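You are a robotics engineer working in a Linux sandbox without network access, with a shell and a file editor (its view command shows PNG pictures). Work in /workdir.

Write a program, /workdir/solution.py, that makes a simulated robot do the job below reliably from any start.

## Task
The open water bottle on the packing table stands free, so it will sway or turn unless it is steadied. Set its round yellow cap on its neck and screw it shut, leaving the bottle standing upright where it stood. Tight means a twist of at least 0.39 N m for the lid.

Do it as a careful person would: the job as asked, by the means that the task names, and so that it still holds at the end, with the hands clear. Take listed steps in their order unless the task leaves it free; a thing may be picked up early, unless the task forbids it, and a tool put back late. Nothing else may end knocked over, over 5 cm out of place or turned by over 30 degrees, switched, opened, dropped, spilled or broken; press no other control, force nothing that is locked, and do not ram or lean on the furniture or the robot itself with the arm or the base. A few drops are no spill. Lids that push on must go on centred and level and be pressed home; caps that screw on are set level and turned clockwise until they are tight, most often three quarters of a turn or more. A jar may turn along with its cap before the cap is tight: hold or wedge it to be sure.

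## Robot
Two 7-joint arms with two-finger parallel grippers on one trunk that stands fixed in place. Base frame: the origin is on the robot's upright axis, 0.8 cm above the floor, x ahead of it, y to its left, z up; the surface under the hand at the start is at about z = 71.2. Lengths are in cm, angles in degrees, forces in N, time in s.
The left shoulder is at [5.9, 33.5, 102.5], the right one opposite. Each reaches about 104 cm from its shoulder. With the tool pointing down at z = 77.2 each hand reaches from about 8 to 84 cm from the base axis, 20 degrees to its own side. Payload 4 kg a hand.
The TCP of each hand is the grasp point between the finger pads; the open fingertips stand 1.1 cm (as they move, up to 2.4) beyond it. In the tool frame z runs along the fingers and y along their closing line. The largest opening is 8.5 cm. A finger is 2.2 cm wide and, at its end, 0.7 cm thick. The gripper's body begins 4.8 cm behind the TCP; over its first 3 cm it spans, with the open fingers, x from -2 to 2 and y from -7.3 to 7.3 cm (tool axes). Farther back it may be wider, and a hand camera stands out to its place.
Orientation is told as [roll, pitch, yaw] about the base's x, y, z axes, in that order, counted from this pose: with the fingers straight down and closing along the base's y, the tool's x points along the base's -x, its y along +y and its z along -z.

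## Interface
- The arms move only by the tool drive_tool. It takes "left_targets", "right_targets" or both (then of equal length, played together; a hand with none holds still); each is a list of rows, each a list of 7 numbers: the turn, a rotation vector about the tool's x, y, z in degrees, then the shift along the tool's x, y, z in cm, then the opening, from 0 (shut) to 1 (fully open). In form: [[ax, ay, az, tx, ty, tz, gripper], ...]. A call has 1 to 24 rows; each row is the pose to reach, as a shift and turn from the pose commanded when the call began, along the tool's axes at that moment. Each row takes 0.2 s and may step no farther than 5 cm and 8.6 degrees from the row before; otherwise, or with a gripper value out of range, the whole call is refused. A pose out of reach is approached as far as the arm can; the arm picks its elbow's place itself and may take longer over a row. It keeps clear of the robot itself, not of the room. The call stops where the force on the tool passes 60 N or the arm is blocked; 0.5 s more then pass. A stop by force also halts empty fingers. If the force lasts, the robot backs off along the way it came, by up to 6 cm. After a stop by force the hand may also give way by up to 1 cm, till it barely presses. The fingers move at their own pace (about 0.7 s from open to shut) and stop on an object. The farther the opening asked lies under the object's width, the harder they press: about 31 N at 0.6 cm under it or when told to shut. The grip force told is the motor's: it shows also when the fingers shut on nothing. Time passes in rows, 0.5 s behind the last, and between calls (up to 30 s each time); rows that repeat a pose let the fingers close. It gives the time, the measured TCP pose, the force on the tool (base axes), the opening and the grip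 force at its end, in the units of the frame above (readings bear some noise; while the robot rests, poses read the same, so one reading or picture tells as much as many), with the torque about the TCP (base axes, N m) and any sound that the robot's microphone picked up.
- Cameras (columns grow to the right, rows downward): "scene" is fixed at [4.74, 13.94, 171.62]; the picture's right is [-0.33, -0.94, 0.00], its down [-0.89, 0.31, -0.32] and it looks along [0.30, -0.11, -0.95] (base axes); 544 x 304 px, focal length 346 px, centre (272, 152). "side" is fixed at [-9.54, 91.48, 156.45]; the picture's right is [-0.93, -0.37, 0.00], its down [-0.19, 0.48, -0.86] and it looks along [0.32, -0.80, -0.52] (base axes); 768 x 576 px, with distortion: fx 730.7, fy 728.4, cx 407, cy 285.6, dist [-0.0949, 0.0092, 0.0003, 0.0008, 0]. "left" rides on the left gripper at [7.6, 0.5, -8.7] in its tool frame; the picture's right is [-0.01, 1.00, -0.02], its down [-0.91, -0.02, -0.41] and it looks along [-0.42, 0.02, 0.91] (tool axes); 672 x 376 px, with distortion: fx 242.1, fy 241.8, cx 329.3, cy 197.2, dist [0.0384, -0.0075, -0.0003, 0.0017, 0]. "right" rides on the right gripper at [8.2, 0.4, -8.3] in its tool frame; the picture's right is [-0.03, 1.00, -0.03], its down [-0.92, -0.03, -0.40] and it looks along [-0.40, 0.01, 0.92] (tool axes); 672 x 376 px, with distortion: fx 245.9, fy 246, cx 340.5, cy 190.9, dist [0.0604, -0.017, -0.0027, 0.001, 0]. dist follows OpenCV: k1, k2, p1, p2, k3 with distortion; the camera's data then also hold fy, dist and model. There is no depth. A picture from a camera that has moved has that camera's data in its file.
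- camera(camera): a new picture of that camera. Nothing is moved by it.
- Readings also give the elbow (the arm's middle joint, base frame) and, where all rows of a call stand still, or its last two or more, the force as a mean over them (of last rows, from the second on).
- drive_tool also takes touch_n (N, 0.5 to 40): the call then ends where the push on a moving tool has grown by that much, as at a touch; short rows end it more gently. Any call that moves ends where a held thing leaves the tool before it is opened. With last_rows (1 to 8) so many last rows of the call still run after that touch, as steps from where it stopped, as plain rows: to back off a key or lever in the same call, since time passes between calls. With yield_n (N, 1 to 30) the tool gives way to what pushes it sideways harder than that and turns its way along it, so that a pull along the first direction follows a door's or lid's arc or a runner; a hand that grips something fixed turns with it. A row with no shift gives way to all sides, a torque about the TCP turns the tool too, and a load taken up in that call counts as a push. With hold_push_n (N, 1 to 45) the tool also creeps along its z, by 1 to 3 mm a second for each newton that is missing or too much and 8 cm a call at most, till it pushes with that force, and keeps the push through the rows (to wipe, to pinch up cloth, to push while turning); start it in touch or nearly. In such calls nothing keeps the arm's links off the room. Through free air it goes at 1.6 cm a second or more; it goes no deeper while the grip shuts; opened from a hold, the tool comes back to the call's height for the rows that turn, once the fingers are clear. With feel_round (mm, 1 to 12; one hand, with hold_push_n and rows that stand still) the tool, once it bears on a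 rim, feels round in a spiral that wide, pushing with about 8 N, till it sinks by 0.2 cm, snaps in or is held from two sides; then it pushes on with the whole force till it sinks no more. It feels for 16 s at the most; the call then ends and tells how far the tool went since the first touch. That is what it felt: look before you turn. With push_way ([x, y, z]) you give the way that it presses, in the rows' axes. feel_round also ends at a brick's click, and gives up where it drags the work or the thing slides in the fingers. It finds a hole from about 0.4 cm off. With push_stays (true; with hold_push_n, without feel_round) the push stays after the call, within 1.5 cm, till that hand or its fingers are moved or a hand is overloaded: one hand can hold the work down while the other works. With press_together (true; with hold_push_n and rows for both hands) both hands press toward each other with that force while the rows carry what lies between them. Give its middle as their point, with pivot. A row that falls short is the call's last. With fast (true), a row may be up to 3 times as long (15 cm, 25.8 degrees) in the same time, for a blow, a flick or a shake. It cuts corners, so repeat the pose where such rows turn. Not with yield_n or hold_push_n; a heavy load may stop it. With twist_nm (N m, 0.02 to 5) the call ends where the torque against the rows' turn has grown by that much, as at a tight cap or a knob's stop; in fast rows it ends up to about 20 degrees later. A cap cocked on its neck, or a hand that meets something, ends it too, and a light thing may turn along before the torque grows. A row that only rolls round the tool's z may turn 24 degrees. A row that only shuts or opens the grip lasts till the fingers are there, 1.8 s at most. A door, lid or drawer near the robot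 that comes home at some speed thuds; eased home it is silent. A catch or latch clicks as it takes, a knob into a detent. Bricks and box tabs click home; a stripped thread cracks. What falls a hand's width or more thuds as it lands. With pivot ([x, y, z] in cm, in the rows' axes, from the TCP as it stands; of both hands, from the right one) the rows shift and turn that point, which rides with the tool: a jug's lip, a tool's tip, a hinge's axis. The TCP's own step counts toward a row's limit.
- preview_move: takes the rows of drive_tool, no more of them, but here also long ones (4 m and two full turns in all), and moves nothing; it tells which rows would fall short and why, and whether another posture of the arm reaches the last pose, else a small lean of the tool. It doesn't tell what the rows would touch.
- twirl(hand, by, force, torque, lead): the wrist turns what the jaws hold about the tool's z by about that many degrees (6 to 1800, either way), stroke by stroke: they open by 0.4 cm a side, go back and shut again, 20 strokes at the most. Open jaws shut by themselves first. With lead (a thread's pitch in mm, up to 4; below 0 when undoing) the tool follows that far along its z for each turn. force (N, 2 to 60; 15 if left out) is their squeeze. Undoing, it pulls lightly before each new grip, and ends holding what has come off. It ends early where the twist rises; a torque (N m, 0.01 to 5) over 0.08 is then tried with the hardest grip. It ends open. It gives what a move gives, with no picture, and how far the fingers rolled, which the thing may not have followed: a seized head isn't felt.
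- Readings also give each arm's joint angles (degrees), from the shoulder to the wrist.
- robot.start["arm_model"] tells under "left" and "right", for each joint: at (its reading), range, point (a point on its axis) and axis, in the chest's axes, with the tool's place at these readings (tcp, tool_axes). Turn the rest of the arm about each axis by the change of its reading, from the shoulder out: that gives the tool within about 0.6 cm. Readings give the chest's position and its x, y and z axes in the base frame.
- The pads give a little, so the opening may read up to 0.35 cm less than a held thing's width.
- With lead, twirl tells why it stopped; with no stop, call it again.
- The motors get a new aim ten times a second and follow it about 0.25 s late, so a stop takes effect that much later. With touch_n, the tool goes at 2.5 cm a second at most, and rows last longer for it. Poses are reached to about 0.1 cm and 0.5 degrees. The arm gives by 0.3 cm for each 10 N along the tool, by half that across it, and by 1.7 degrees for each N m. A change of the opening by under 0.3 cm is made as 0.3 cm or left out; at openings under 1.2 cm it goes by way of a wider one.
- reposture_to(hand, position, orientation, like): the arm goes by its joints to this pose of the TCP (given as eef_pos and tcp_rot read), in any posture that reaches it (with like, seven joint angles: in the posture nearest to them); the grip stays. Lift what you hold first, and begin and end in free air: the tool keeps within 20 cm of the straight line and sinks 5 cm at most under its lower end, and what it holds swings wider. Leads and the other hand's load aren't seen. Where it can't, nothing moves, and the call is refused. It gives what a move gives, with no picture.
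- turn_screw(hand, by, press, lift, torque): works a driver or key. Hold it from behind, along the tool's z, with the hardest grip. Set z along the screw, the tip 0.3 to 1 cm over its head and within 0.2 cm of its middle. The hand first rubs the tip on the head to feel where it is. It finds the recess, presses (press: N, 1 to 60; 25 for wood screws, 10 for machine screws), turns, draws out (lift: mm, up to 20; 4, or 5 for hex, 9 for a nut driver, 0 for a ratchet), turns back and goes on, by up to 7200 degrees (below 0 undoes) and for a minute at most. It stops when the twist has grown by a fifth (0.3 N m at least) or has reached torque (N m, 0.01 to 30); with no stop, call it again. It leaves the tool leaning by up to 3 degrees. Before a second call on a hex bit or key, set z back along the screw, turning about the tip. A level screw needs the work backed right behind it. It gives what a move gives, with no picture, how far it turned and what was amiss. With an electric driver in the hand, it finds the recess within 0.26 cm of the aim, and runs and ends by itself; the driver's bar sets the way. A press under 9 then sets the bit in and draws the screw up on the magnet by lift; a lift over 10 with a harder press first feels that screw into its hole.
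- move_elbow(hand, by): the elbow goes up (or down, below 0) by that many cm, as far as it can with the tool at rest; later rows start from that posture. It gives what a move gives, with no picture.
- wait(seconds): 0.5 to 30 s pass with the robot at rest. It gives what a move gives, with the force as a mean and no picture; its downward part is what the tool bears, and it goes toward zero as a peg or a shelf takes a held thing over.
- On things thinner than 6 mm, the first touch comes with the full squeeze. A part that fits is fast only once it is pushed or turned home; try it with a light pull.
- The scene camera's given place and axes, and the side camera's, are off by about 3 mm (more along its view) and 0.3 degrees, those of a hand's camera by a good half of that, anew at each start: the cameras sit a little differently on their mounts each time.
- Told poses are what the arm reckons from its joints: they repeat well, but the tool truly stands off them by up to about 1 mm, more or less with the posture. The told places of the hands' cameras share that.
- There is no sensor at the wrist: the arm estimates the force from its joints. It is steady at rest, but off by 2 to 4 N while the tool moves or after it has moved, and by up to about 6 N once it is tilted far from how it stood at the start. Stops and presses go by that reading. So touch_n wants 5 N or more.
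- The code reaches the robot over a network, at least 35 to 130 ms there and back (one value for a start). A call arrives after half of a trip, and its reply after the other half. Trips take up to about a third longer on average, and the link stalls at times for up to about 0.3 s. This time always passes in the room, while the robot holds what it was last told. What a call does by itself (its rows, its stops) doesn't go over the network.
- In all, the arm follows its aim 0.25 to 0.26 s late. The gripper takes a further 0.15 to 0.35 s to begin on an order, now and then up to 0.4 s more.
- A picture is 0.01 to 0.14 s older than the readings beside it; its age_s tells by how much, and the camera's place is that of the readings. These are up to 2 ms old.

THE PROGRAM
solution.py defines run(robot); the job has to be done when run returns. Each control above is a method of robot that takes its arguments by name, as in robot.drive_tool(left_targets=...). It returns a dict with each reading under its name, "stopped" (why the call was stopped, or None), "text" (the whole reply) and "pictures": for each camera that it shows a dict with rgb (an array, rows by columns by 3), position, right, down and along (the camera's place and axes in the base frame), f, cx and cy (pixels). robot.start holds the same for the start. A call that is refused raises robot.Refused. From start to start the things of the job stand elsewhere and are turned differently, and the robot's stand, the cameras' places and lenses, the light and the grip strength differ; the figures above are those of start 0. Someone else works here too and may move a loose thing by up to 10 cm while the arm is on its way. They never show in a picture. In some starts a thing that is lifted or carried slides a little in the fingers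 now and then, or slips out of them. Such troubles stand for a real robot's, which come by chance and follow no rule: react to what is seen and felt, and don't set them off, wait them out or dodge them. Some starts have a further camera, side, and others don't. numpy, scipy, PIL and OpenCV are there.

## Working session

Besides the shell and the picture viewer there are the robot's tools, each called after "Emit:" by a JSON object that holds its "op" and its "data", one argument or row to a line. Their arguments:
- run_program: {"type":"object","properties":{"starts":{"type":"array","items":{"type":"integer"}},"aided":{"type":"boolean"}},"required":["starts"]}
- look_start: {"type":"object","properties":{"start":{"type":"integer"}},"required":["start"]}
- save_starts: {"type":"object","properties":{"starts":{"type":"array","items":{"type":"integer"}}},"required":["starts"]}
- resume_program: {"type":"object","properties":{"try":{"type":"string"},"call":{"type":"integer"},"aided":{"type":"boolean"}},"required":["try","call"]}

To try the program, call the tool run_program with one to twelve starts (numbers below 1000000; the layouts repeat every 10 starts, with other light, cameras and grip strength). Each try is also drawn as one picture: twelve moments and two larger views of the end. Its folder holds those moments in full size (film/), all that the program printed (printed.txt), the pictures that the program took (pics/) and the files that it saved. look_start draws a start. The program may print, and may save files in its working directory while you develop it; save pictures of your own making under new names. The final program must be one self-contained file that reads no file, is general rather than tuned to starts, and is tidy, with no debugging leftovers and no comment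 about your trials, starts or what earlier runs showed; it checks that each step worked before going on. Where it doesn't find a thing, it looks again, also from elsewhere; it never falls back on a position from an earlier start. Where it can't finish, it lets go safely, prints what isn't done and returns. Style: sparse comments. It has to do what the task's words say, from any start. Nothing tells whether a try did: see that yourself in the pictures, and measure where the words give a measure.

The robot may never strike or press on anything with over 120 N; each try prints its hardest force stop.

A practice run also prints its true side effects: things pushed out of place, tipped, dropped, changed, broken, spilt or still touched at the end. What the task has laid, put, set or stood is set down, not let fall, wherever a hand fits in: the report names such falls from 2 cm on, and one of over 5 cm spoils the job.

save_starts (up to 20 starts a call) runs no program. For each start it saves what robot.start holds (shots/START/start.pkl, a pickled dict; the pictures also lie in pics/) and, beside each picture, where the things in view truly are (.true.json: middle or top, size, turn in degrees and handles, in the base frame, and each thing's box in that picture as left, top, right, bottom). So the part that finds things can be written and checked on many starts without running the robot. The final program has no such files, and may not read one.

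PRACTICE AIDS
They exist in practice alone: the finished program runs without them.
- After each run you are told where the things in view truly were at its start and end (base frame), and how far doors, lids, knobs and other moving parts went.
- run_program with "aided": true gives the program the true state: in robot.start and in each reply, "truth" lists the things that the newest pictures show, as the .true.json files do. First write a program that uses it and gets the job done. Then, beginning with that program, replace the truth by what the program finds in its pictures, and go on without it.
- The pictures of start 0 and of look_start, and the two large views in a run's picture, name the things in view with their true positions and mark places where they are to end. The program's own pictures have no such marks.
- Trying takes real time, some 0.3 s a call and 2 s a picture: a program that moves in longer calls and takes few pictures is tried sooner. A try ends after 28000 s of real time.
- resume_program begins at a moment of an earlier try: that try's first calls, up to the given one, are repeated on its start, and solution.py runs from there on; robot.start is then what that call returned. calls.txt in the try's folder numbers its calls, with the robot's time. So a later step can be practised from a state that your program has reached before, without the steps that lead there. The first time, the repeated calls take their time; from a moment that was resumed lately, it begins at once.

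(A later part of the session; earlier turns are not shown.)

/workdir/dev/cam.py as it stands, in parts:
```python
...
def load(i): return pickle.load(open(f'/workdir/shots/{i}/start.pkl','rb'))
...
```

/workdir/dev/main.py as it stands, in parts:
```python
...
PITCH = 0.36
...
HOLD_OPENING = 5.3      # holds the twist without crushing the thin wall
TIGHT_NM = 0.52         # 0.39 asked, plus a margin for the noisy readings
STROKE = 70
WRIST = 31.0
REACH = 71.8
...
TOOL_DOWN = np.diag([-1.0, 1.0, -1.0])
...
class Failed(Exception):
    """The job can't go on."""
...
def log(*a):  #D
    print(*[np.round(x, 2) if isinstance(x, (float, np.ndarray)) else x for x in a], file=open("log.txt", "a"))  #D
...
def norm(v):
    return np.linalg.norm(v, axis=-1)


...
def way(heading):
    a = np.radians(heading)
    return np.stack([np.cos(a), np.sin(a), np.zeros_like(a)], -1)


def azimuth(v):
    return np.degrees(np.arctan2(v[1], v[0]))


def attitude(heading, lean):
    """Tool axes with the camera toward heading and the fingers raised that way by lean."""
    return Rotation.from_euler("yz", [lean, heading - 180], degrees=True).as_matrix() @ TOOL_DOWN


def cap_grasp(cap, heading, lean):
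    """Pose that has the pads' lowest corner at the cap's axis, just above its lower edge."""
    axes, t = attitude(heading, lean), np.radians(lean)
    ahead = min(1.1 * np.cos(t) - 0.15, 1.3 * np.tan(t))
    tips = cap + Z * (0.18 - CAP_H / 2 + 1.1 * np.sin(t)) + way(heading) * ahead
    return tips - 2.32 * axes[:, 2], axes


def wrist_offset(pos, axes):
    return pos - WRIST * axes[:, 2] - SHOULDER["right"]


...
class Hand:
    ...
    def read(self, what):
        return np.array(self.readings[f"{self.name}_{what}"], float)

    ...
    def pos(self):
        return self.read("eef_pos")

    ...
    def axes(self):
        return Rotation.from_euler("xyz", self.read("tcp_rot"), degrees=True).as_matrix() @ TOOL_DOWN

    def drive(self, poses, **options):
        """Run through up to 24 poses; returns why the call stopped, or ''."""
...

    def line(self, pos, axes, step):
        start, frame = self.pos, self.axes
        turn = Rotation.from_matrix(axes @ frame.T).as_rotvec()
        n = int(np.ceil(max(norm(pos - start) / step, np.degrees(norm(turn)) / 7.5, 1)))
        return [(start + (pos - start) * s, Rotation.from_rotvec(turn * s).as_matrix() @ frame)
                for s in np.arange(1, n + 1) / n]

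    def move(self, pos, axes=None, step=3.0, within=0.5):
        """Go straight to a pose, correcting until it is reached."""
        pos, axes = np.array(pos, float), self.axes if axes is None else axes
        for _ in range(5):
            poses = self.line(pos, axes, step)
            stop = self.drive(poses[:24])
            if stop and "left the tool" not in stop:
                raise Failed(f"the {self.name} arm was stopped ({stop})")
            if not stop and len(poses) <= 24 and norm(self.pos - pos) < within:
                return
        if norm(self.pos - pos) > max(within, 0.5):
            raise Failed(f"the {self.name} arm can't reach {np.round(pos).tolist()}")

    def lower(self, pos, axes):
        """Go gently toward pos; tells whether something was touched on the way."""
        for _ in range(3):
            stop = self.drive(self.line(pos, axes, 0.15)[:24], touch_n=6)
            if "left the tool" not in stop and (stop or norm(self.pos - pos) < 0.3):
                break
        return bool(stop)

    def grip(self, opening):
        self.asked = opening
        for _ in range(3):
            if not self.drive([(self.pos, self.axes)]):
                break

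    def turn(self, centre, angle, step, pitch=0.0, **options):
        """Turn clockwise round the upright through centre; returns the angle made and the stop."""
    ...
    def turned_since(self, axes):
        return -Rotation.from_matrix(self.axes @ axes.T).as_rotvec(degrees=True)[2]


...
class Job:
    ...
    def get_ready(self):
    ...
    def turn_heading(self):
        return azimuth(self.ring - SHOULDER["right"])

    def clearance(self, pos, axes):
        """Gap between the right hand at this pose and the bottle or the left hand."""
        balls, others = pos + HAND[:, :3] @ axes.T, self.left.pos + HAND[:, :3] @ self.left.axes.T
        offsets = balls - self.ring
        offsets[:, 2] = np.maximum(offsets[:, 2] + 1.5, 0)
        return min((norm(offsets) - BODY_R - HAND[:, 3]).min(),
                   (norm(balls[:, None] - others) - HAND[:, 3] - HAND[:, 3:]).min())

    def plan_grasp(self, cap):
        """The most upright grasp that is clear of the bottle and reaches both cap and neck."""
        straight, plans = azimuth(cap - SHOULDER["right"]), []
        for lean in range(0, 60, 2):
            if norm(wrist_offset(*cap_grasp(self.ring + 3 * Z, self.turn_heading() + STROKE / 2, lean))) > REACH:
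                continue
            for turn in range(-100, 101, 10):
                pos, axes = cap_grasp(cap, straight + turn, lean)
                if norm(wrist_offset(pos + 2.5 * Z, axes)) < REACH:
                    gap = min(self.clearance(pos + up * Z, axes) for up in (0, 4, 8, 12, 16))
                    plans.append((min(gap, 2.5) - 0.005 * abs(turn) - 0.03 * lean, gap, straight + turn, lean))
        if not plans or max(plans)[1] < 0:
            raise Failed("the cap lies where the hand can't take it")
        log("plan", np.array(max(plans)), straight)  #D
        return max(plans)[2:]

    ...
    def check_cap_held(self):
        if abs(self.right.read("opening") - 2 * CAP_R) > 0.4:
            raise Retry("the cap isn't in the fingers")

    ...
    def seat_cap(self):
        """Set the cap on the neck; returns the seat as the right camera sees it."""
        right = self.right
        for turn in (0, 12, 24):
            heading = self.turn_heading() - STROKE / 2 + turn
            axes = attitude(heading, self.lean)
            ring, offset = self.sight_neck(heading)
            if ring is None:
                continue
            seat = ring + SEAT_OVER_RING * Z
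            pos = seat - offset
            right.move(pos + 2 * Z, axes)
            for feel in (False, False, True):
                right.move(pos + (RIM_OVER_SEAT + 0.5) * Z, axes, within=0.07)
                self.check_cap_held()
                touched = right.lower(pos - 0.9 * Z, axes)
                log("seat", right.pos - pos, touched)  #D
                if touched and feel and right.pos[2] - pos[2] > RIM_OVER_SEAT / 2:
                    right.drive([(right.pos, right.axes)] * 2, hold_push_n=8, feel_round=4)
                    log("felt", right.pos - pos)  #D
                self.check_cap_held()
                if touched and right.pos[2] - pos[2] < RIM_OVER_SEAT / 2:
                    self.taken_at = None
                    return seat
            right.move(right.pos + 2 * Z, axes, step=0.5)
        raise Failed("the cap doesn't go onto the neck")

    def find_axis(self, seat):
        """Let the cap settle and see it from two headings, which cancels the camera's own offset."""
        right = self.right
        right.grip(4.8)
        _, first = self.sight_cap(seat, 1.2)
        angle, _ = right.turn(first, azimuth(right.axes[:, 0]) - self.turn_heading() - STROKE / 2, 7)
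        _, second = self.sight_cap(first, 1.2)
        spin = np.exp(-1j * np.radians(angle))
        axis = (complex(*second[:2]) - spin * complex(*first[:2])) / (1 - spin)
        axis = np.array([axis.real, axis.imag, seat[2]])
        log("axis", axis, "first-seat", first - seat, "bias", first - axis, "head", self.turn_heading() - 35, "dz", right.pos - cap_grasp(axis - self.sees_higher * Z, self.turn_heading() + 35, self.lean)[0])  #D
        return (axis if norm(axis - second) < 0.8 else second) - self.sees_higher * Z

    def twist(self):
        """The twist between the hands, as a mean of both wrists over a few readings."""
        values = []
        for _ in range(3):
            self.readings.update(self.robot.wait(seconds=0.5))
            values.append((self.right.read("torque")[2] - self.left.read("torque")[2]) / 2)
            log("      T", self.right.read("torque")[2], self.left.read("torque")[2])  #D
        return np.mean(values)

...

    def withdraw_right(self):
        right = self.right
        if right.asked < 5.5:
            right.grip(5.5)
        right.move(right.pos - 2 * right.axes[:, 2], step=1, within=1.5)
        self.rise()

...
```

```bash
cd /workdir; sed -n 336,422p dev/main.py; ls runs | tail -20; cat runs/029_start21/log.txt | head -150
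```

```text
    def turn(self, centre, angle, step, pitch=0.0, **options):
        """Turn clockwise round the upright through centre; returns the angle made and the stop."""
        start, frame = self.pos, self.axes
        poses = []
        for a in np.linspace(0, angle, int(np.ceil(abs(angle) / step + 1e-6)) + 1)[1:]:
            spin = Rotation.from_euler("z", -a, degrees=True).as_matrix()
            poses.append((centre + spin @ (start - centre) - Z * pitch * a / 360, spin @ frame))
        stop = self.drive(poses, **options)
        return self.turned_since(frame), stop

    def turned_since(self, axes):
        return -Rotation.from_matrix(self.axes @ axes.T).as_rotvec(degrees=True)[2]


# --------------------------------------------------------------------- job

class Job:
    def __init__(self, robot):
        self.robot = robot
        self.readings = dict(robot.start)
        self.left = Hand(robot, "left", self.readings)
        self.right = Hand(robot, "right", self.readings)
        self.fixed_cameras = [name for name in ("scene", "side") if name in robot.start["pictures"]]
        self.ring = None        # middle of the bottle's neck ring
        self.lean = None        # of the right hand, from taking the cap to the last stroke
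        self.held = None        # the cap in the right camera's frame
        self.taken_at = None    # the pose of the pick, while the cap is carried
        self.sees_higher = 0.0  # the right camera's height error, known from touching the table

    def look(self, camera):
        rep = self.robot.camera(camera=camera)  #D
        self.n = getattr(self, "n", 0) + 1; tag = __import__("sys")._getframe(1).f_code.co_name  #D
        __import__("pickle").dump(rep, open(f"p{self.n:02d}_{camera}_{tag}.pkl", "wb"))  #D
        t = rep.get("truth") or []; t = t["things"] if isinstance(t, dict) else t  #D
        log("pic", self.n, camera, tag, [(o["centre"], o.get("yaw"), o.get("tilt")) for o in t if o["name"] in ("lid", "water bottle")])  #D
        return View(rep["pictures"][camera])  #D
        return View(self.robot.camera(camera=camera)["pictures"][camera])

    def look_all(self):
        return [self.look(name) for name in ["left", "right"] + self.fixed_cameras]

    def get_ready(self):
        left, right = self.left, self.right
        right.move((46, -20, 110), attitude(100, 0), within=3)
        right.move((50, -20, 110), attitude(35, 35), within=3)
        # With its camera on top, the level left hand needs its wrist bent the other way.
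        orientation = Rotation.from_matrix(attitude(-78, 68) @ TOOL_DOWN).as_euler("xyz", degrees=True)
        for start in ([*left.pos[:2], 114], (40, 35, 116), (36, 45, 114)):
            left.move(start, within=5)
            try:
                self.readings.update(self.robot.reposture_to(
                    hand="left", position=[42, 46, 113], orientation=orientation.tolist(),
                    like=[-54, 32, 0, 87, 117, -106, -42]))
                return
            except self.robot.Refused:
                continue
        raise Failed("the left arm can't take its posture")

    # The bottle

    def hold_heading(self):
        return azimuth(self.ring - SHOULDER["left"]) - 42

    def hold_place(self, heading, back):
        return self.ring + Z * (HOLD_Z - RING_Z) - back * way(heading)

    def find_bottle(self, views):
        """Ends with the left hand high behind the bottle, having confirmed it from there."""
        def allowed(rings):
            far = norm((rings - SHOULDER["left"])[:, :2])
            fresh = [norm((rings - place)[:, :2]) > 4 for place in ruled_out]
            return np.all([far > 20, far < 95, rings[:, 1] > -25, *fresh], 0)

        views, ruled_out = views + self.look_all(), []
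        for _ in range(6):
            self.ring, total = search(bottle_score, views, TABLE + RING_Z * Z, 43, 0.8, True, allowed)
            heading = self.hold_heading()
            self.left.move(self.hold_place(heading, 22) + 24 * Z, attitude(heading, 76), within=3)
            views.append(self.look("left"))
            ring, score = search(bottle_score, views[-1:], self.ring, 12, 0.5)
            log("find_bottle", self.ring, total, ring, score)  #D
            if score > 0.62 and norm(ring - self.ring) < 3:
                self.ring = ring
                return
            ruled_out.append(self.ring)
            views = views[-1:] if score > 0.7 else views + [self.look(name) for name in self.fixed_cameras]
        raise Failed("the bottle wasn't found")
025_start3
026_start0
026_start12
026_start22
027_start20
027_start21
027_start22
027_start23
027_start24
027_start25
027_start26
027_start27
027_start28
027_start29
028_start27
029_start21
029_start25
029_start30
029_start36
030_start21
    2.8 r [ 46.   -19.99 109.98] e 0.02 o 8.53 0.0 [14, 15, -6, 79, 2, 86, 80] 
    5.3 r [ 49.98 -20.03 109.99] e 0.04 o 8.53 0.1 [5, -1, 1, 108, -25, 45, 44] 
    6.3 l [ 45.96  29.   114.05] e 0.08 o 8.53 0.1 [135, -39, 79, 77, 40, 107, 134] 
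pic 1 left hold_bottle [([34.2, 18.3, 82.3], -6.0, 0), ([44.7, -19.5, 72.3], 47.0, 0)]
    21.2 l [ 32.02  50.01 107.99] e 0.02 o 8.53 0.1 [-74, 33, 4, 105, 133, -110, -28] 
pic 2 left look_all [([34.2, 18.3, 82.3], -6.0, 0), ([44.7, -19.5, 72.3], 47.0, 0)]
pic 3 right look_all [([34.2, 18.3, 82.3], -6.0, 0), ([44.7, -19.5, 72.3], 47.0, 0)]
pic 4 scene look_all [([34.2, 18.3, 82.3], -6.0, 0), ([44.7, -19.5, 72.3], 47.0, 0)]
    23.7 l [ 28.31  37.44 105.57] e 0.06 o 8.53 0.0 [-68, 27, 0, 122, 141, -101, -20] 
pic 5 left find_bottle [([34.2, 18.3, 82.3], -6.0, 0), ([44.7, -19.5, 72.3], 47.0, 0)]
find_bottle [35.07 16.53 90.1 ] 1.0682504 [35.07 16.87 90.1 ] 0.78008986
    26.1 l [29.76 33.08 81.63] e 0.09 o 8.53 0.0 [-67, 77, -3, 118, 137, -77, 8] 
pic 6 left approach_bottle [([34.2, 18.3, 82.3], -6.0, 0), ([44.7, -19.5, 72.3], 47.0, 0)]
approach 17 [34.25 18.46 91.71] 0.941936
    28.2 l [31.06 27.92 83.17] e 0.07 o 8.53 0.0 [-64, 77, -7, 126, 131, -69, 13] 
pic 7 left approach_bottle [([34.2, 18.3, 82.3], -6.0, 0), ([44.7, -19.5, 72.3], 47.0, 0)]
approach 10 [34.25 18.41 91.74] 0.8472116
    29.3 l [32.73 23.19 83.24] e 0.06 o 8.53 0.1 [-61, 80, -12, 130, 122, -62, 18] 
pic 8 left approach_bottle [([34.2, 18.3, 82.3], -6.0, 0), ([44.7, -19.5, 72.3], 47.0, 0)]
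approach 5 [34.18 18.41 91.71] 0.8042157
    30.2 l [32.91 22.16 83.21] e 0.05 o 8.53 0.1 [-60, 81, -13, 131, 121, -61, 19] 
    31.6 l [34.19 18.42 83.19] e 0.03 o 8.53 0.0 [-56, 84, -18, 133, 113, -57, 24] 
    32.8 l [34.18 18.43 83.19] e 0.01 o 7.05 0.1 [-56, 84, -18, 133, 113, -57, 24] 
    34.7 l [34.2  18.46 83.22] e 0.05 o 5.77 20.1 [-56, 84, -18, 133, 113, -57, 24] 
pic 9 left look_all [([34.3, 18.3, 82.3], -6.0, 0), ([44.7, -19.5, 72.3], 47.0, 0)]
pic 10 right look_all [([34.3, 18.3, 82.3], -6.0, 0), ([44.7, -19.5, 72.3], 47.0, 0)]
pic 11 scene look_all [([34.3, 18.3, 82.3], -6.0, 0), ([44.7, -19.5, 72.3], 47.0, 0)]
find_cap [ 45.   -19.6   72.36] 1.6361033
plan [ 2.5  29.53 19.57  0.  ] 19.57
    37.1 r [ 45.05 -19.61 100.28] e 0.09 o 5.51 0.0 [17, 17, -2, 95, 1, 68, 0] 
pic 12 right sight_cap [([34.3, 18.3, 82.3], -6.0, 0), ([44.7, -19.5, 72.3], 47.0, 0)]
sight [ 44.85 -19.31  72.36] 0.96892005 1.48
    39.0 r [ 46.85 -24.9   85.14] e 0.1 o 5.51 0.1 [11, 29, 0, 108, -1, 43, 9] 
pic 13 right sight_cap [([34.3, 18.3, 82.3], -6.0, 0), ([44.7, -19.5, 72.3], 47.0, 0)]
sight [ 44.93 -19.3   72.36] 0.9763287 1.52
    40.5 r [ 44.92 -19.39  76.69] e 0.09 o 5.51 0.1 [20, 39, 1, 113, -1, 28, 1] 
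pic 14 right sight_cap [([34.3, 18.3, 82.3], -6.0, 0), ([44.7, -19.5, 72.3], 47.0, 0)]
sight [ 44.9  -19.25  72.36] 0.9616824 1.53
cap [ 44.86 -19.28  72.24] 0.02
    41.4 r [ 44.85 -19.23  75.11] e 0.05 o 5.51 0.1 [20, 41, 1, 113, -1, 26, 1] 
    44.6 r [ 44.83 -19.23  73.64] e 1.05 o 5.51 0.1 [20, 43, 0, 114, -1, 24, 1] stopped in row 13 (right hand): the force on the tool changed by as mu
sees_higher -0.03
    45.4 r [ 44.9  -19.33  74.13] e 0.07 o 5.51 0.0 [19, 42, 0, 114, -1, 24, 2] 
pic 15 right sight_cap [([34.2, 18.3, 82.3], -6.0, 0), ([44.7, -19.5, 72.3], 47.0, 0)]
sight [ 44.8  -19.3   72.24] 0.9489721 1.55
    46.9 r [ 44.9  -19.32  74.14] e 0.01 o 3.07 36.3 [19, 42, 0, 113, -1, 24, 2] 
pic 16 right sight_cap [([34.2, 18.3, 82.3], -6.0, 0), ([44.7, -19.4, 72.3], 46.0, 0)]
sight [ 44.8  -19.18  72.24] 0.8765475 1.53
    47.9 r [ 44.83 -19.3   76.1 ] e 0.04 o 3.07 36.2 [20, 40, 0, 113, -1, 27, 1] 
    50.3 r [ 44.75 -19.31  98.74] e 0.09 o 3.07 35.7 [19, 17, 0, 97, 0, 66, 0] 
    53.1 r [32.92 11.09 97.1 ] e 0.13 o 3.07 35.9 [54, 32, -8, 78, 4, 71, -36] 
pic 17 right sight_neck [([34.2, 18.3, 82.3], -6.0, 0), ([32.7, 11.0, 95.3], 53.0, 0)]
    54.6 r [27.46 21.77 97.08] e 0.08 o 3.07 35.5 [65, 42, -8, 59, 5, 80, -46] 
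pic 18 right sight_neck [([34.2, 18.3, 82.3], -6.0, 0), ([27.2, 21.7, 95.2], 53.0, 0)]
ring [34.36 18.47 91.66] 0.01 [0.77 0.77] [ 0.18  0.07 -0.05]
held [-0.02 -0.01  0.  ] 1.56
    56.0 r [34.57 18.37 96.94] e 0.07 o 3.13 36.0 [57, 42, -8, 59, 5, 79, -38] 
    56.7 r [34.46 18.32 96.09] e 0.06 o 3.13 35.7 [57, 42, -8, 60, 5, 78, -38] 
    60.0 r [34.46 18.33 94.78] e 0.77 o 3.13 35.4 [57, 43, -8, 62, 5, 76, -38] stopped in row 13 (right hand): the force on the tool changed by as mu
seat [-0.04 -0.03 -0.13] True
    61.1 r [34.48 18.36 94.77] e 0.04 o 4.81 0.1 [57, 42, -8, 63, 5, 75, -38] 
pic 19 right sight_cap [([34.2, 18.3, 82.3], -6.0, 0), ([34.2, 18.3, 93.0], 53.0, 0)]
sight [34.54 18.59 92.97] 0.99653924 1.66
    64.0 r [34.86 18.4  94.77] e 0.14 o 4.81 0.0 [50, 45, -23, 61, 17, 77, 26] 
pic 20 right sight_cap [([34.2, 18.3, 82.3], -6.0, 0), ([34.2, 18.3, 93.0], 53.0, 0)]
sight [34.03 18.49 92.97] 0.95197594 1.54
axis [34.36 18.18 92.97] first-seat [0.18 0.11 0.  ] bias [0.18 0.41 0.  ] head 26.42 dz [ 0.5   0.22 -0.08]
    64.9 r [34.26 18.27 94.89] e 0.14 o 4.81 0.0 [50, 44, -24, 62, 17, 77, 25] 
    65.7 r [34.39 18.16 94.87] e 0.04 o 4.81 0.1 [50, 44, -24, 62, 16, 77, 25] 
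    67.3 r [34.32 18.16 94.85] e 0.07 o 3.13 35.3 [50, 44, -24, 62, 16, 77, 26] 
    72.3 r [34.28 18.15 94.79] e 0.08 o 3.13 35.9 [57, 42, -7, 63, 5, 75, -37] 
stroke 70.1 70.1 0.15 -0.79 [-3.1 -1.  -1.3]
    73.5 r [34.42 18.21 94.8 ] e 0.15 o 4.52 0.0 [57, 42, -7, 63, 5, 75, -37] 
    76.3 r [34.35 18.26 94.77] e 0.03 o 4.55 0.1 [50, 44, -23, 62, 16, 77, 25] 
    77.1 r [34.28 18.14 94.71] e 0.11 o 4.55 0.0 [50, 44, -23, 62, 16, 77, 25] 
    77.8 r [34.46 18.23 94.86] e 0.14 o 4.55 0.0 [50, 44, -23, 62, 16, 77, 25] 
    78.6 r [34.36 18.12 94.73] e 0.08 o 4.55 0.2 [50, 44, -23, 62, 16, 76, 25] 
    79.8 r [34.27 18.16 94.77] e 0.11 o 3.16 35.9 [50, 44, -23, 62, 16, 77, 25] 
    84.0 r [34.23 18.21 94.7 ] e 0.09 o 3.16 36.2 [58, 42, -7, 63, 5, 75, -38] 
stroke 70.0 140.1 0.29 -1.01 [-2.1 -3.2  0.1]
    85.2 r [34.37 18.24 94.71] e 0.14 o 4.55 0.2 [57, 42, -7, 63, 5, 74, -37] 
    87.9 r [34.31 18.18 94.71] e 0.03 o 4.55 0.1 [50, 44, -23, 63, 16, 76, 26] 
    88.7 r [34.31 18.21 94.71] e 0.06 o 4.55 0.2 [51, 44, -23, 62, 16, 77, 25] 
    89.9 r [34.29 18.21 94.72] e 0.02 o 3.13 35.8 [51, 44, -23, 62, 16, 77, 25] 
    94.1 r [34.31 18.2  94.63] e 0.08 o 3.13 35.6 [57, 42, -7, 63, 4, 75, -37] 
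stroke 70.1 210.2 0.0 -1.03 [-2.2  0.3 -1.6]
    95.3 r [34.44 18.28 94.62] e 0.15 o 4.52 0.0 [57, 43, -7, 62, 4, 76, -37] 
    98.0 r [34.27 18.29 94.64] e 0.03 o 4.52 0.2 [51, 44, -23, 62, 16, 77, 26] 
    98.8 r [34.3  18.15 94.63] e 0.06 o 4.52 0.2 [51, 44, -23, 62, 16, 77, 25] 
    100.7 r [34.31 18.11 94.68] e 0.06 o 3.13 35.9 [50, 44, -23, 62, 16, 77, 26] 
    103.9 r [34.25 18.16 94.63] e 0.05 o 3.13 35.7 [55, 43, -12, 62, 8, 76, -15] stopped in row 13 (right hand): the torque grew by the amount asked; t
stroke 45.8 256.0 -0.16 -0.53 [-0.9 -0.2 -0.6]
      T -0.19 -0.53
      T -0.19 -0.55
      T -0.18 -0.54
    108.2 r [34.19 18.17 94.62] e 0.04 o 3.13 35.5 [55, 43, -12, 63, 8, 76, -17] 
      T 0.5 -1.22
      T 0.5 -1.2
      T 0.49 -1.21
twist 0 0.68 right lag 0.47 left 0.65 5.77 19.7
pic 21 right draw_tight [([34.3, 18.3, 82.3], -7.0, 0), ([34.3, 18.3, 92.7], 155.0, 0)]
    112.7 r [34.25 18.15 94.63] e 0.05 o 5.51 0.1 [55, 43, -12, 62, 8, 76, -17] 
    113.6 r [34.27 18.19 96.65] e 0.04 o 5.51 0.1 [55, 42, -12, 60, 8, 79, -17] 
    114.4 r [34.26 18.18 98.64] e 0.07 o 5.51 0.1 [56, 42, -12, 57, 7, 82, -17] 
    116.0 l [34.19 18.49 83.21] e 0.01 o 8.53 0.1 [-56, 84, -18, 132, 114, -57, 22] 
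    118.2 l [30.57 30.06 83.17] e 0.13 o 8.53 0.0 [-65, 76, -6, 123, 134, -73, 9] 
pic 22 left check_result [([34.2, 18.3, 82.3], -6.0, 0), ([34.2, 18.3, 92.7], 156.0, 0)]
result [ 0.06 -0.08  0.  ] 0.92690766 0.9937065
```

```bash
cd /workdir; cat > dev/t9.py <<'E'
import json,glob,pickle,numpy as np,os
for s in sorted(int(os.path.basename(d)) for d in glob.glob('shots/*')):
    o={}
    for f in glob.glob(f'shots/{s}/pics/*.true.json'):
        t=json.load(open(f)); t=t['things'] if isinstance(t,dict) else t
        for x in t:
            if x['name'] in('lid','water bottle'): o[x['name']]=x.get('centre')
    st=pickle.load(open(f'shots/{s}/start.pkl','rb'))
    print(s%10,s,o.get('water bottle'),o.get('lid'),'L',np.round(st['left_eef_pos']).tolist(),'R',np.round(st['right_eef_pos']).tolist(),np.round(st['right_joint angles']).astype(int).tolist())
E
python dev/t9.py | sort -n -s -k1,1; cat dev/kin.py
```

```text
0 0 [26.2, 12.2, 81.9] [45.8, -10.4, 71.9] L [42.0, 20.0, 115.0] R [45.0, -9.0, 112.0] [19, 22, -20, 67, 7, 92, 142]
0 10 [26.2, 12.2, 83.0] [45.8, -10.4, 73.0] L [39.0, 25.0, 112.0] R [36.0, -10.0, 115.0] [36, 10, -2, 77, 0, 93, 142]
0 20 [26.2, 12.2, 82.5] [45.8, -10.4, 72.5] L [37.0, 27.0, 115.0] R [45.0, -10.0, 110.0] [18, 21, -20, 72, 7, 89, 143]
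0 30 [26.2, 12.2, 82.8] [45.8, -10.4, 72.8] L [41.0, 20.0, 116.0] R [44.0, -12.0, 113.0] [13, 19, -24, 69, 8, 94, 145]
1 1 [34.2, 18.3, 81.7] [44.7, -19.5, 71.7] L [48.0, 32.0, 107.0] R [45.0, -11.0, 107.0] [11, 21, -26, 80, 9, 82, 142]
1 11 [34.2, 18.3, 82.6] [44.7, -19.5, 72.6] L [49.0, 24.0, 107.0] R [45.0, -10.0, 110.0] [15, 21, -24, 72, 9, 89, 142]
1 21 [34.2, 18.3, 82.3] [44.7, -19.5, 72.3] L [46.0, 29.0, 110.0] R [45.0, -10.0, 113.0] [17, 21, -21, 68, 7, 93, 143]
1 31 [34.2, 18.3, 82.2] [44.7, -19.5, 72.2] L [46.0, 29.0, 107.0] R [45.0, -9.0, 109.0] [18, 22, -21, 72, 8, 87, 142]
2 2 [38.2, 30.0, 81.7] [40.9, -9.2, 71.7] L [44.0, 44.0, 110.0] R [38.0, 0.0, 106.0] [47, 21, 1, 79, 0, 80, 134]
2 12 [38.2, 30.0, 83.3] [40.9, -9.2, 73.3] L [41.0, 36.0, 117.0] R [37.0, 3.0, 105.0] [49, 24, 0, 76, 0, 81, 131]
2 22 [38.2, 30.0, 82.7] [40.9, -9.2, 72.7] L [43.0, 52.0, 110.0] R [38.0, 1.0, 107.0] [48, 22, 1, 76, 0, 82, 133]
2 32 [38.2, 30.0, 81.9] [40.9, -9.2, 71.9] L [49.0, 57.0, 107.0] R [37.0, 3.0, 107.0] [54, 24, 8, 72, -3, 84, 134]
3 3 [53.8, 15.4, 81.7] None L [51.0, 30.0, 106.0] R [44.0, -14.0, 111.0] [2, 18, -36, 76, 11, 89, 144]
3 13 [53.8, 15.4, 82.4] None L [42.0, 18.0, 109.0] R [44.0, -13.0, 113.0] [7, 19, -31, 71, 10, 93, 144]
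3 23 [53.8, 15.4, 83.1] [66.2, -15.8, 73.1] L [42.0, 19.0, 114.0] R [43.0, -15.0, 109.0] [-6, 19, -44, 81, 13, 85, 142]
3 33 [53.8, 15.4, 82.1] [66.2, -15.8, 72.1] L [49.0, 24.0, 106.0] R [45.0, -10.0, 106.0] [14, 21, -25, 79, 9, 81, 142]
4 4 [50.1, 17.3, 82.6] [38.9, -13.3, 72.6] L [40.0, 24.0, 115.0] R [44.0, -13.0, 113.0] [8, 18, -30, 72, 9, 92, 144]
4 14 [50.1, 17.3, 82.7] [38.9, -13.3, 72.7] L [38.0, 26.0, 116.0] R [37.0, -6.0, 114.0] [40, 13, -1, 75, 0, 92, 139]
4 24 [50.1, 17.3, 82.1] None L [51.0, 37.0, 107.0] R [44.0, -13.0, 113.0] [9, 19, -28, 70, 9, 93, 144]
4 34 [50.1, 17.3, 82.3] [38.9, -13.3, 72.3] L [37.0, 28.0, 114.0] R [37.0, -7.0, 115.0] [40, 13, 0, 73, 0, 94, 140]
5 5 [74.5, 14.9, 81.9] None L [41.0, 21.0, 112.0] R [44.0, -12.0, 108.0] [9, 20, -30, 78, 10, 85, 142]
5 15 [74.5, 14.9, 83.3] None L [40.0, 22.0, 115.0] R [45.0, -12.0, 113.0] [13, 19, -24, 69, 8, 93, 144]
5 25 [84.5, 14.2, 81.7] None L [40.0, 23.0, 111.0] R [44.0, -12.0, 106.0] [5, 22, -35, 82, 12, 80, 140]
5 35 [74.5, 14.9, 82.0] None L [48.0, 25.0, 106.0] R [44.0, -12.0, 108.0] [10, 20, -28, 79, 9, 84, 143]
6 6 [37.2, -4.0, 82.7] [46.6, -11.1, 72.7] L [44.0, 14.0, 113.0] R [46.0, -29.0, 107.0] [-44, 32, -81, 87, 32, 88, 143]
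6 16 [37.2, -4.0, 82.5] None L [44.0, 15.0, 110.0] R [45.0, -31.0, 109.0] [129, -40, 80, 88, 39, 98, 135]
6 26 [37.2, -4.0, 81.8] None L [44.0, 12.0, 107.0] R [41.0, -21.0, 114.0] [-30, 16, -65, 80, 14, 93, 147]
6 36 [37.2, -4.0, 82.3] None L [45.0, 10.0, 109.0] R [40.0, -23.0, 116.0] [130, -23, 85, 81, 23, 100, 138]
7 7 [72.1, 8.0, 82.2] None L [42.0, 19.0, 116.0] R [42.0, -19.0, 107.0] [-10, 15, -41, 89, 10, 80, 148]
7 17 [72.1, 8.0, 83.2] None L [35.0, 14.0, 117.0] R [44.0, -14.0, 108.0] [-2, 19, -41, 81, 13, 84, 142]
7 27 [72.1, 8.0, 82.2] None L [43.0, 16.0, 108.0] R [43.0, -15.0, 110.0] [0, 17, -35, 79, 10, 87, 146]
7 37 [72.1, 8.0, 81.8] None L [50.0, 21.0, 106.0] R [42.0, -18.0, 110.0] [-24, 23, -69, 82, 21, 89, 136]
8 8 [47.7, 5.2, 82.3] [54.2, -3.2, 72.3] L [42.0, 18.0, 113.0] R [44.0, -13.0, 108.0] [3, 20, -35, 80, 11, 84, 142]
8 18 [47.7, 5.2, 81.9] [54.2, -3.2, 71.9] L [40.0, 23.0, 116.0] R [42.0, -19.0, 108.0] [-11, 14, -41, 88, 9, 81, 149]
8 28 [47.7, 5.2, 82.9] None L [41.0, 21.0, 116.0] R [43.0, -17.0, 115.0] [-6, 17, -43, 72, 11, 95, 146]
8 38 [47.7, 5.2, 83.0] [54.2, -3.2, 73.0] L [43.0, 17.0, 113.0] R [42.0, -19.0, 107.0] [-27, 21, -66, 90, 19, 82, 139]
9 9 [68.2, 7.2, 83.1] None L [48.0, 26.0, 107.0] R [44.0, -14.0, 109.0] [-3, 20, -42, 80, 13, 85, 141]
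9 19 [68.2, 7.2, 83.0] None L [43.0, 15.0, 114.0] R [35.0, -13.0, 116.0] [34, 6, -1, 80, 0, 94, 145]
9 29 [68.2, 7.2, 81.9] None L [42.0, 19.0, 107.0] R [41.0, -21.0, 111.0] [-34, 22, -77, 85, 22, 90, 138]
9 39 [68.2, 7.2, 83.2] None L [40.0, 23.0, 114.0] R [36.0, -10.0, 115.0] [32, 9, -6, 77, 1, 94, 142]
import numpy as np, pickle
from scipy.spatial.transform import Rotation as Rot
from scipy.optimize import least_squares
R0 = np.diag([-1., 1, -1]); Z=np.array([0,0,1.])
def att(h, lean): return Rot.from_euler('yz', [lean, h-180], degrees=True).as_matrix() @ R0
def u(h): return np.array([np.cos(np.radians(h)),np.sin(np.radians(h)),0])
class Arm:
    def __init__(s, st, h):
        m=st['arm_model'][h]; s.at=np.array(m['at']); s.rng=np.array(m['range']); c=np.array(st['chest position'])
        s.P=np.array(m['point'])+c; s.A=np.array(m['axis']); s.tcp=np.array(m['tcp'])+c; s.T=np.array(m['tool_axes']).T
    def fk(s,q):
        Rs=Rot.from_rotvec(s.A*np.radians(q-s.at)[:,None]).as_matrix()
        R=np.eye(3); t=np.zeros(3)
        for i in range(7):
            if i==3: e=R@s.P[3]+t
            t=t+R@(s.P[i]-Rs[i]@s.P[i]); R=R@Rs[i]
        return R@s.tcp+t, R@s.T, e
    def ik(s,p,R,q0,q3):
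        def f(q):
            a,B,_=s.fk(q); return np.r_[a-p,30*Rot.from_matrix(B@R.T).as_rotvec(),q[2]-q3]
        r=least_squares(f,q0); return r.x,r.cost
if __name__=='__main__':
    st=pickle.load(open('shots/0/start.pkl','rb')); A=Arm(st,'left')
    Bs=[(26.2,12.2),(34.2,18.3),(38.2,30),(53.8,15.4),(50.1,17.3),(74.5,14.9),(37.2,-4),(72.1,8),(47.7,5.2),(68.2,7.2)]
    for i,B in enumerate(Bs):
        az=np.degrees(np.arctan2(B[1]-33.3,B[0]-6)); print('layout',i,B,'az',round(az),'dist',round(np.hypot(B[1]-33.3,B[0]-6)))
        for dphi in (0,-15,-30,-45):
            out=''
            for back in (14,0):
              for q3 in (0,-25):
                q,c=A.ik(np.array([*B,83.])-back*u(az+dphi),att(az+dphi,90),np.array([-40,80,q3,110,-60,70,160.]),q3)
                out+=f" | {np.round(q).astype(int).tolist()} e{A.fk(q)[2][2]:.0f}{'!' if c>.01 else ''}"
            print('  ',round(az+dphi),out)
```

Emit:
{"op": "save_starts", "data": {
  "starts": [45,55,65,75,85,47,57,67,77,49,59,69,79,40,50,42,43,46,56,48]
}}

```text
shots/45: start.pkl, pics/000_scene.true.json, pics/000_right.true.json, pics/000_left.true.json, pics/000_side.true.json
shots/55: start.pkl, pics/000_scene.true.json, pics/000_right.true.json, pics/000_left.true.json, pics/000_side.true.json
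shots/65: start.pkl, pics/000_scene.true.json, pics/000_right.true.json, pics/000_left.true.json, pics/000_side.true.json
shots/75: start.pkl, pics/000_scene.true.json, pics/000_right.true.json, pics/000_left.true.json, pics/000_side.true.json
shots/85: start.pkl, pics/000_scene.true.json, pics/000_right.true.json, pics/000_left.true.json, pics/000_side.true.json
shots/47: start.pkl, pics/000_scene.true.json, pics/000_right.true.json, pics/000_left.true.json, pics/000_side.true.json
shots/57: start.pkl, pics/000_scene.true.json, pics/000_right.true.json, pics/000_left.true.json, pics/000_side.true.json
shots/67: start.pkl, pics/000_scene.true.json, pics/000_right.true.json, pics/000_left.true.json, pics/000_side.true.json
shots/77: start.pkl, pics/000_scene.true.json, pics/000_right.true.json, pics/000_left.true.json, pics/000_side.true.json
shots/49: start.pkl, pics/000_scene.true.json, pics/000_right.true.json, pics/000_left.true.json, pics/000_side.true.json
shots/59: start.pkl, pics/000_scene.true.json, pics/000_right.true.json, pics/000_left.true.json
shots/69: start.pkl, pics/000_scene.true.json, pics/000_right.true.json, pics/000_left.true.json, pics/000_side.true.json
shots/79: start.pkl, pics/000_scene.true.json, pics/000_right.true.json, pics/000_left.true.json
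shots/40: start.pkl, pics/000_scene.true.json, pics/000_right.true.json, pics/000_left.true.json
shots/50: start.pkl, pics/000_scene.true.json, pics/000_right.true.json, pics/000_left.true.json, pics/000_side.true.json
shots/42: start.pkl, pics/000_scene.true.json, pics/000_right.true.json, pics/000_left.true.json
shots/43: start.pkl, pics/000_scene.true.json, pics/000_right.true.json, pics/000_left.true.json, pics/000_side.true.json
shots/46: start.pkl, pics/000_scene.true.json, pics/000_right.true.json, pics/000_left.true.json, pics/000_side.true.json
shots/56: start.pkl, pics/000_scene.true.json, pics/000_right.true.json, pics/000_left.true.json, pics/000_side.true.json
shots/48: start.pkl, pics/000_scene.true.json, pics/000_right.true.json, pics/000_left.true.json, pics/000_side.true.json
```

```bash
cd /workdir; python dev/t9.py | awk '$2>=40' | sort -n -s -k1,1
```

```text
0 40 [26.2, 12.2, 82.0] [45.8, -10.4, 72.0] L [38.0, 26.0, 113.0] R [45.0, -8.0, 104.0] [21, 23, -18, 80, 7, 78, 141]
0 50 [26.2, 12.2, 83.1] [45.8, -10.4, 73.1] L [38.0, 26.0, 116.0] R [45.0, -10.0, 111.0] [15, 21, -25, 71, 9, 90, 142]
2 42 [38.2, 30.0, 83.4] [40.9, -9.2, 73.4] L [44.0, 45.0, 110.0] R [38.0, -1.0, 114.0] [45, 19, 0, 67, 0, 94, 135]
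3 43 [53.8, 15.4, 81.9] [66.2, -15.8, 71.9] L [41.0, 20.0, 114.0] R [43.0, -15.0, 108.0] [-6, 19, -44, 83, 13, 83, 142]
5 45 [74.5, 14.9, 82.0] None L [42.0, 19.0, 110.0] R [36.0, -11.0, 115.0] [30, 8, -7, 79, 1, 93, 143]
5 55 [84.5, 14.2, 81.8] None L [43.0, 16.0, 115.0] R [44.0, -13.0, 106.0] [-2, 22, -43, 84, 15, 80, 139]
5 65 [74.5, 14.9, 82.1] None L [41.0, 21.0, 108.0] R [44.0, -12.0, 108.0] [6, 20, -34, 79, 11, 84, 142]
5 75 [74.5, 14.9, 83.0] None L [39.0, 25.0, 112.0] R [42.0, -18.0, 114.0] [-3, 14, -35, 75, 8, 93, 150]
5 85 [74.5, 14.9, 82.0] None L [41.0, 20.0, 109.0] R [43.0, -17.0, 110.0] [2, 15, -30, 81, 7, 86, 149]
6 46 [37.2, -4.0, 82.7] [46.6, -11.1, 72.7] L [37.0, 6.0, 113.0] R [41.0, -20.0, 116.0] [-12, 11, -41, 75, 7, 96, 153]
6 56 [37.2, -4.0, 82.8] [46.6, -11.1, 72.8] L [43.0, 15.0, 108.0] R [41.0, -22.0, 110.0] [-37, 20, -76, 88, 20, 87, 140]
7 47 [72.1, 8.0, 83.0] None L [42.0, 18.0, 115.0] R [35.0, -13.0, 117.0] [30, 6, -5, 76, 0, 97, 145]
7 57 [72.1, 8.0, 83.2] None L [40.0, 23.0, 111.0] R [43.0, -15.0, 114.0] [3, 16, -32, 73, 9, 93, 147]
7 67 [72.1, 8.0, 82.4] None L [42.0, 19.0, 112.0] R [44.0, -13.0, 110.0] [11, 18, -25, 77, 8, 87, 145]
7 77 [72.1, 8.0, 83.1] None L [41.0, 21.0, 112.0] R [44.0, -14.0, 112.0] [8, 17, -28, 74, 8, 91, 146]
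8 48 [47.7, 5.2, 82.5] None L [47.0, 28.0, 108.0] R [41.0, -20.0, 109.0] [-30, 21, -71, 87, 20, 86, 139]
9 49 [68.2, 7.2, 83.0] None L [41.0, 20.0, 115.0] R [44.0, -13.0, 112.0] [8, 19, -29, 72, 9, 92, 144]
9 59 [68.2, 7.2, 82.1] None L [42.0, 19.0, 107.0] R [44.0, -14.0, 112.0] [6, 17, -28, 74, 8, 91, 146]
9 69 [68.2, 7.2, 83.0] None L [42.0, 18.0, 112.0] R [41.0, -20.0, 110.0] [-31, 22, -73, 86, 21, 87, 138]
9 79 [68.2, 7.2, 82.3] None L [43.0, 15.0, 110.0] R [41.0, -20.0, 111.0] [-30, 23, -75, 84, 22, 90, 137]
```

```bash
cd /workdir; cp dev/main.py dev/main_v1.py; python - <<'E'
import re
s=open('dev/main.py').read()
def rep(a,b):
    global s
    assert s.count(a)==1,(s.count(a),a)
    s=s.replace(a,b)
def between(a,b,new):
    global s
    i=s.index(a); j=s.index(b,i)
    s=s[:i]+new+s[j:]
rep('''TIGHT_NM = 0.52         # 0.39 asked, plus a margin for the noisy readings
STROKE = 70
''','''AIM_NM = 0.62
TIGHT_NM = 0.46         # 0.39 asked, plus the resolution of the reading
GIVE = 1.7              # degrees by which an arm gives for each N m
''')
rep('''    def lower(self, pos, axes):''','''    def take_posture(self, pos, axes, joints, detours):
        orientation = Rotation.from_matrix(axes @ TOOL_DOWN).as_euler("xyz", degrees=True).tolist()
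        for start in [self.pos[:2], *detours]:
            self.move([*start, 114], within=5)
            try:
                reply = self.robot.reposture_to(hand=self.name, position=pos, orientation=orientation, like=joints)
            except self.robot.Refused:
                log("refused", self.name, start)  #D
                continue
            self.readings.update(reply)
            log("posture", reply["time"], self.name, self.pos, self.read("joint angles"), reply["stopped"])  #D
            if norm(self.pos - pos) < 3:
                return
        raise Failed(f"the {self.name} arm can't take its working posture")

    def lower(self, pos, axes):''')
between('    def get_ready(self):','    # The bottle\n','''    def get_ready(self):
        self.right.take_posture([50, -20, 112], attitude(35, 35), [5, 0, 0, 105, -25, 45, 45], [(42, -18), (36, -28)])
        # With its camera on top, the level left hand needs its wrist bent the other way.
        self.left.take_posture([42, 46, 113], attitude(-78, 68), [-54, 32, 0, 87, 117, -106, -42], [(40, 35), (36, 45)])

''')
rep('''    def clearance(self, pos, axes):''','''    def swing(self, lean):
        """How far to either side of turn_heading the right hand reaches on the neck."""
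        poses = {half: cap_grasp(self.ring + 3 * Z, self.turn_heading() + half, lean) for half in range(10, 36, 5)}
        return max((half for half, pose in poses.items() if norm(wrist_offset(*pose)) < REACH), default=0)

    def clearance(self, pos, axes):''')
rep('''            if norm(wrist_offset(*cap_grasp(self.ring + 3 * Z, self.turn_heading() + STROKE / 2, lean))) > REACH:
                continue
''','''            swing = self.swing(lean)
''')
rep('''                if norm(wrist_offset(pos + 2.5 * Z, axes)) < REACH:''','''                if swing and norm(wrist_offset(pos + 2.5 * Z, axes)) < REACH:''')
rep('''                    plans.append((min(gap, 2.5) - 0.005 * abs(turn) - 0.03 * lean, gap, straight + turn, lean))''',
'''                    merit = min(gap, 2.5) - 0.005 * abs(turn) - 0.03 * lean + 0.3 * np.log(swing)
                    plans.append((merit, gap, straight + turn, lean))''')
rep('''        for turn in (0, 12, 24):
            heading = self.turn_heading() - STROKE / 2 + turn
''','''        for share in (1, 0.7, 0.4):
            heading = self.turn_heading() - share * self.swing(self.lean)
''')
rep('''            for feel in (False, False, True):
''','''            for _ in range(2):
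''')
rep('''if touched and feel and right''','''if touched and right''')
rep('''self.turn_heading() - STROKE / 2, 7)''','''self.turn_heading() - self.swing(self.lean), 7)''')
between('    def twist(self):','    def withdraw_right','''    def strokes(self, cap):
        """Turn the cap step by step, gripping anew as needed; yields the angle so far and the twist.

        The twist is read from the left arm's give, which is steadier than the estimated torque."""
        right, swing = self.right, self.swing(self.lean)
        total, twist = 0.0, 0.0
        while True:
            sunk = PITCH * min(total, 270) / 360
            right.move(*cap_grasp(cap - sunk * Z, self.turn_heading() + swing, self.lean), within=0.12)
            slack, rest = self.left.axes, 2 * swing
            right.grip(0)
            while rest > 0:
                self.check_cap_held()
                step = min(rest, 3 if twist > 0.2 else 10)
                right.turn(cap, step, 4, PITCH)
                rest, total = rest - step, total + step
                twist = self.left.turned_since(slack) / GIVE
                log("twist", total, twist, right.read("torque")[2], self.left.read("torque")[2], right.read("ft_force"), self.left.read("opening"), self.left.read("finger_force"))  #D
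                yield total, twist
            right.grip(4.5)
            right.turn(cap, -2 * swing, 7)

    def screw_cap(self, cap):
        peak, peak_at = 0.0, 0.0
        for total, twist in self.strokes(cap):
            if twist > peak + 0.03 or twist < 0.2:
                peak, peak_at = twist, total
            slips = total - peak_at > 10
            if twist > AIM_NM or (slips and peak > TIGHT_NM):
                return
            if slips:
                raise Failed(f"the grip slips at {peak:.2f} N m")
            if total > 720:
                raise Failed("the thread doesn't take")

''')
between('    def turn(self, centre','    def turned_since','''    def turn(self, centre, angle, step, pitch=0.0):
        """Turn clockwise round the upright through centre, sinking by pitch for each turn."""
        poses = []
        for a in np.linspace(0, angle, int(abs(angle) / step) + 2)[1:]:
            spin = Rotation.from_euler("z", -a, degrees=True).as_matrix()
            poses.append((centre + spin @ (self.pos - centre) - Z * pitch * a / 360, spin @ self.axes))
        self.travel(poses)

''')
rep('''        angle, _ = right.turn(first, azimuth(right.axes[:, 0]) - self.turn_heading() - self.swing(self.lean), 7)
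''','''        angle = azimuth(right.axes[:, 0]) - self.turn_heading() - self.swing(self.lean)
        right.turn(first, angle, 7)
''')
rep('''    def line(self, pos, axes, step):''','''    def travel(self, poses):
        """Like drive, where nothing should be in the way; False if a held thing shifted."""
        stop = self.drive(poses)
        if stop and "left the tool" not in stop:
            raise Failed(f"the {self.name} arm was stopped ({stop})")
        return not stop

    def line(self, pos, axes, step):''')
rep('''            stop = self.drive(poses[:24])
            if stop and "left the tool" not in stop:
                raise Failed(f"the {self.name} arm was stopped ({stop})")
            if not stop and len(poses) <= 24 and norm(self.pos - pos) < within:
''','''            if self.travel(poses[:24]) and len(poses) <= 24 and norm(self.pos - pos) < within:
''')
open('dev/main.py','w').write(s)
E
cp dev/main.py solution.py; python -c "import solution"; grep -n STROKE solution.py
```

```text
(no output)
```

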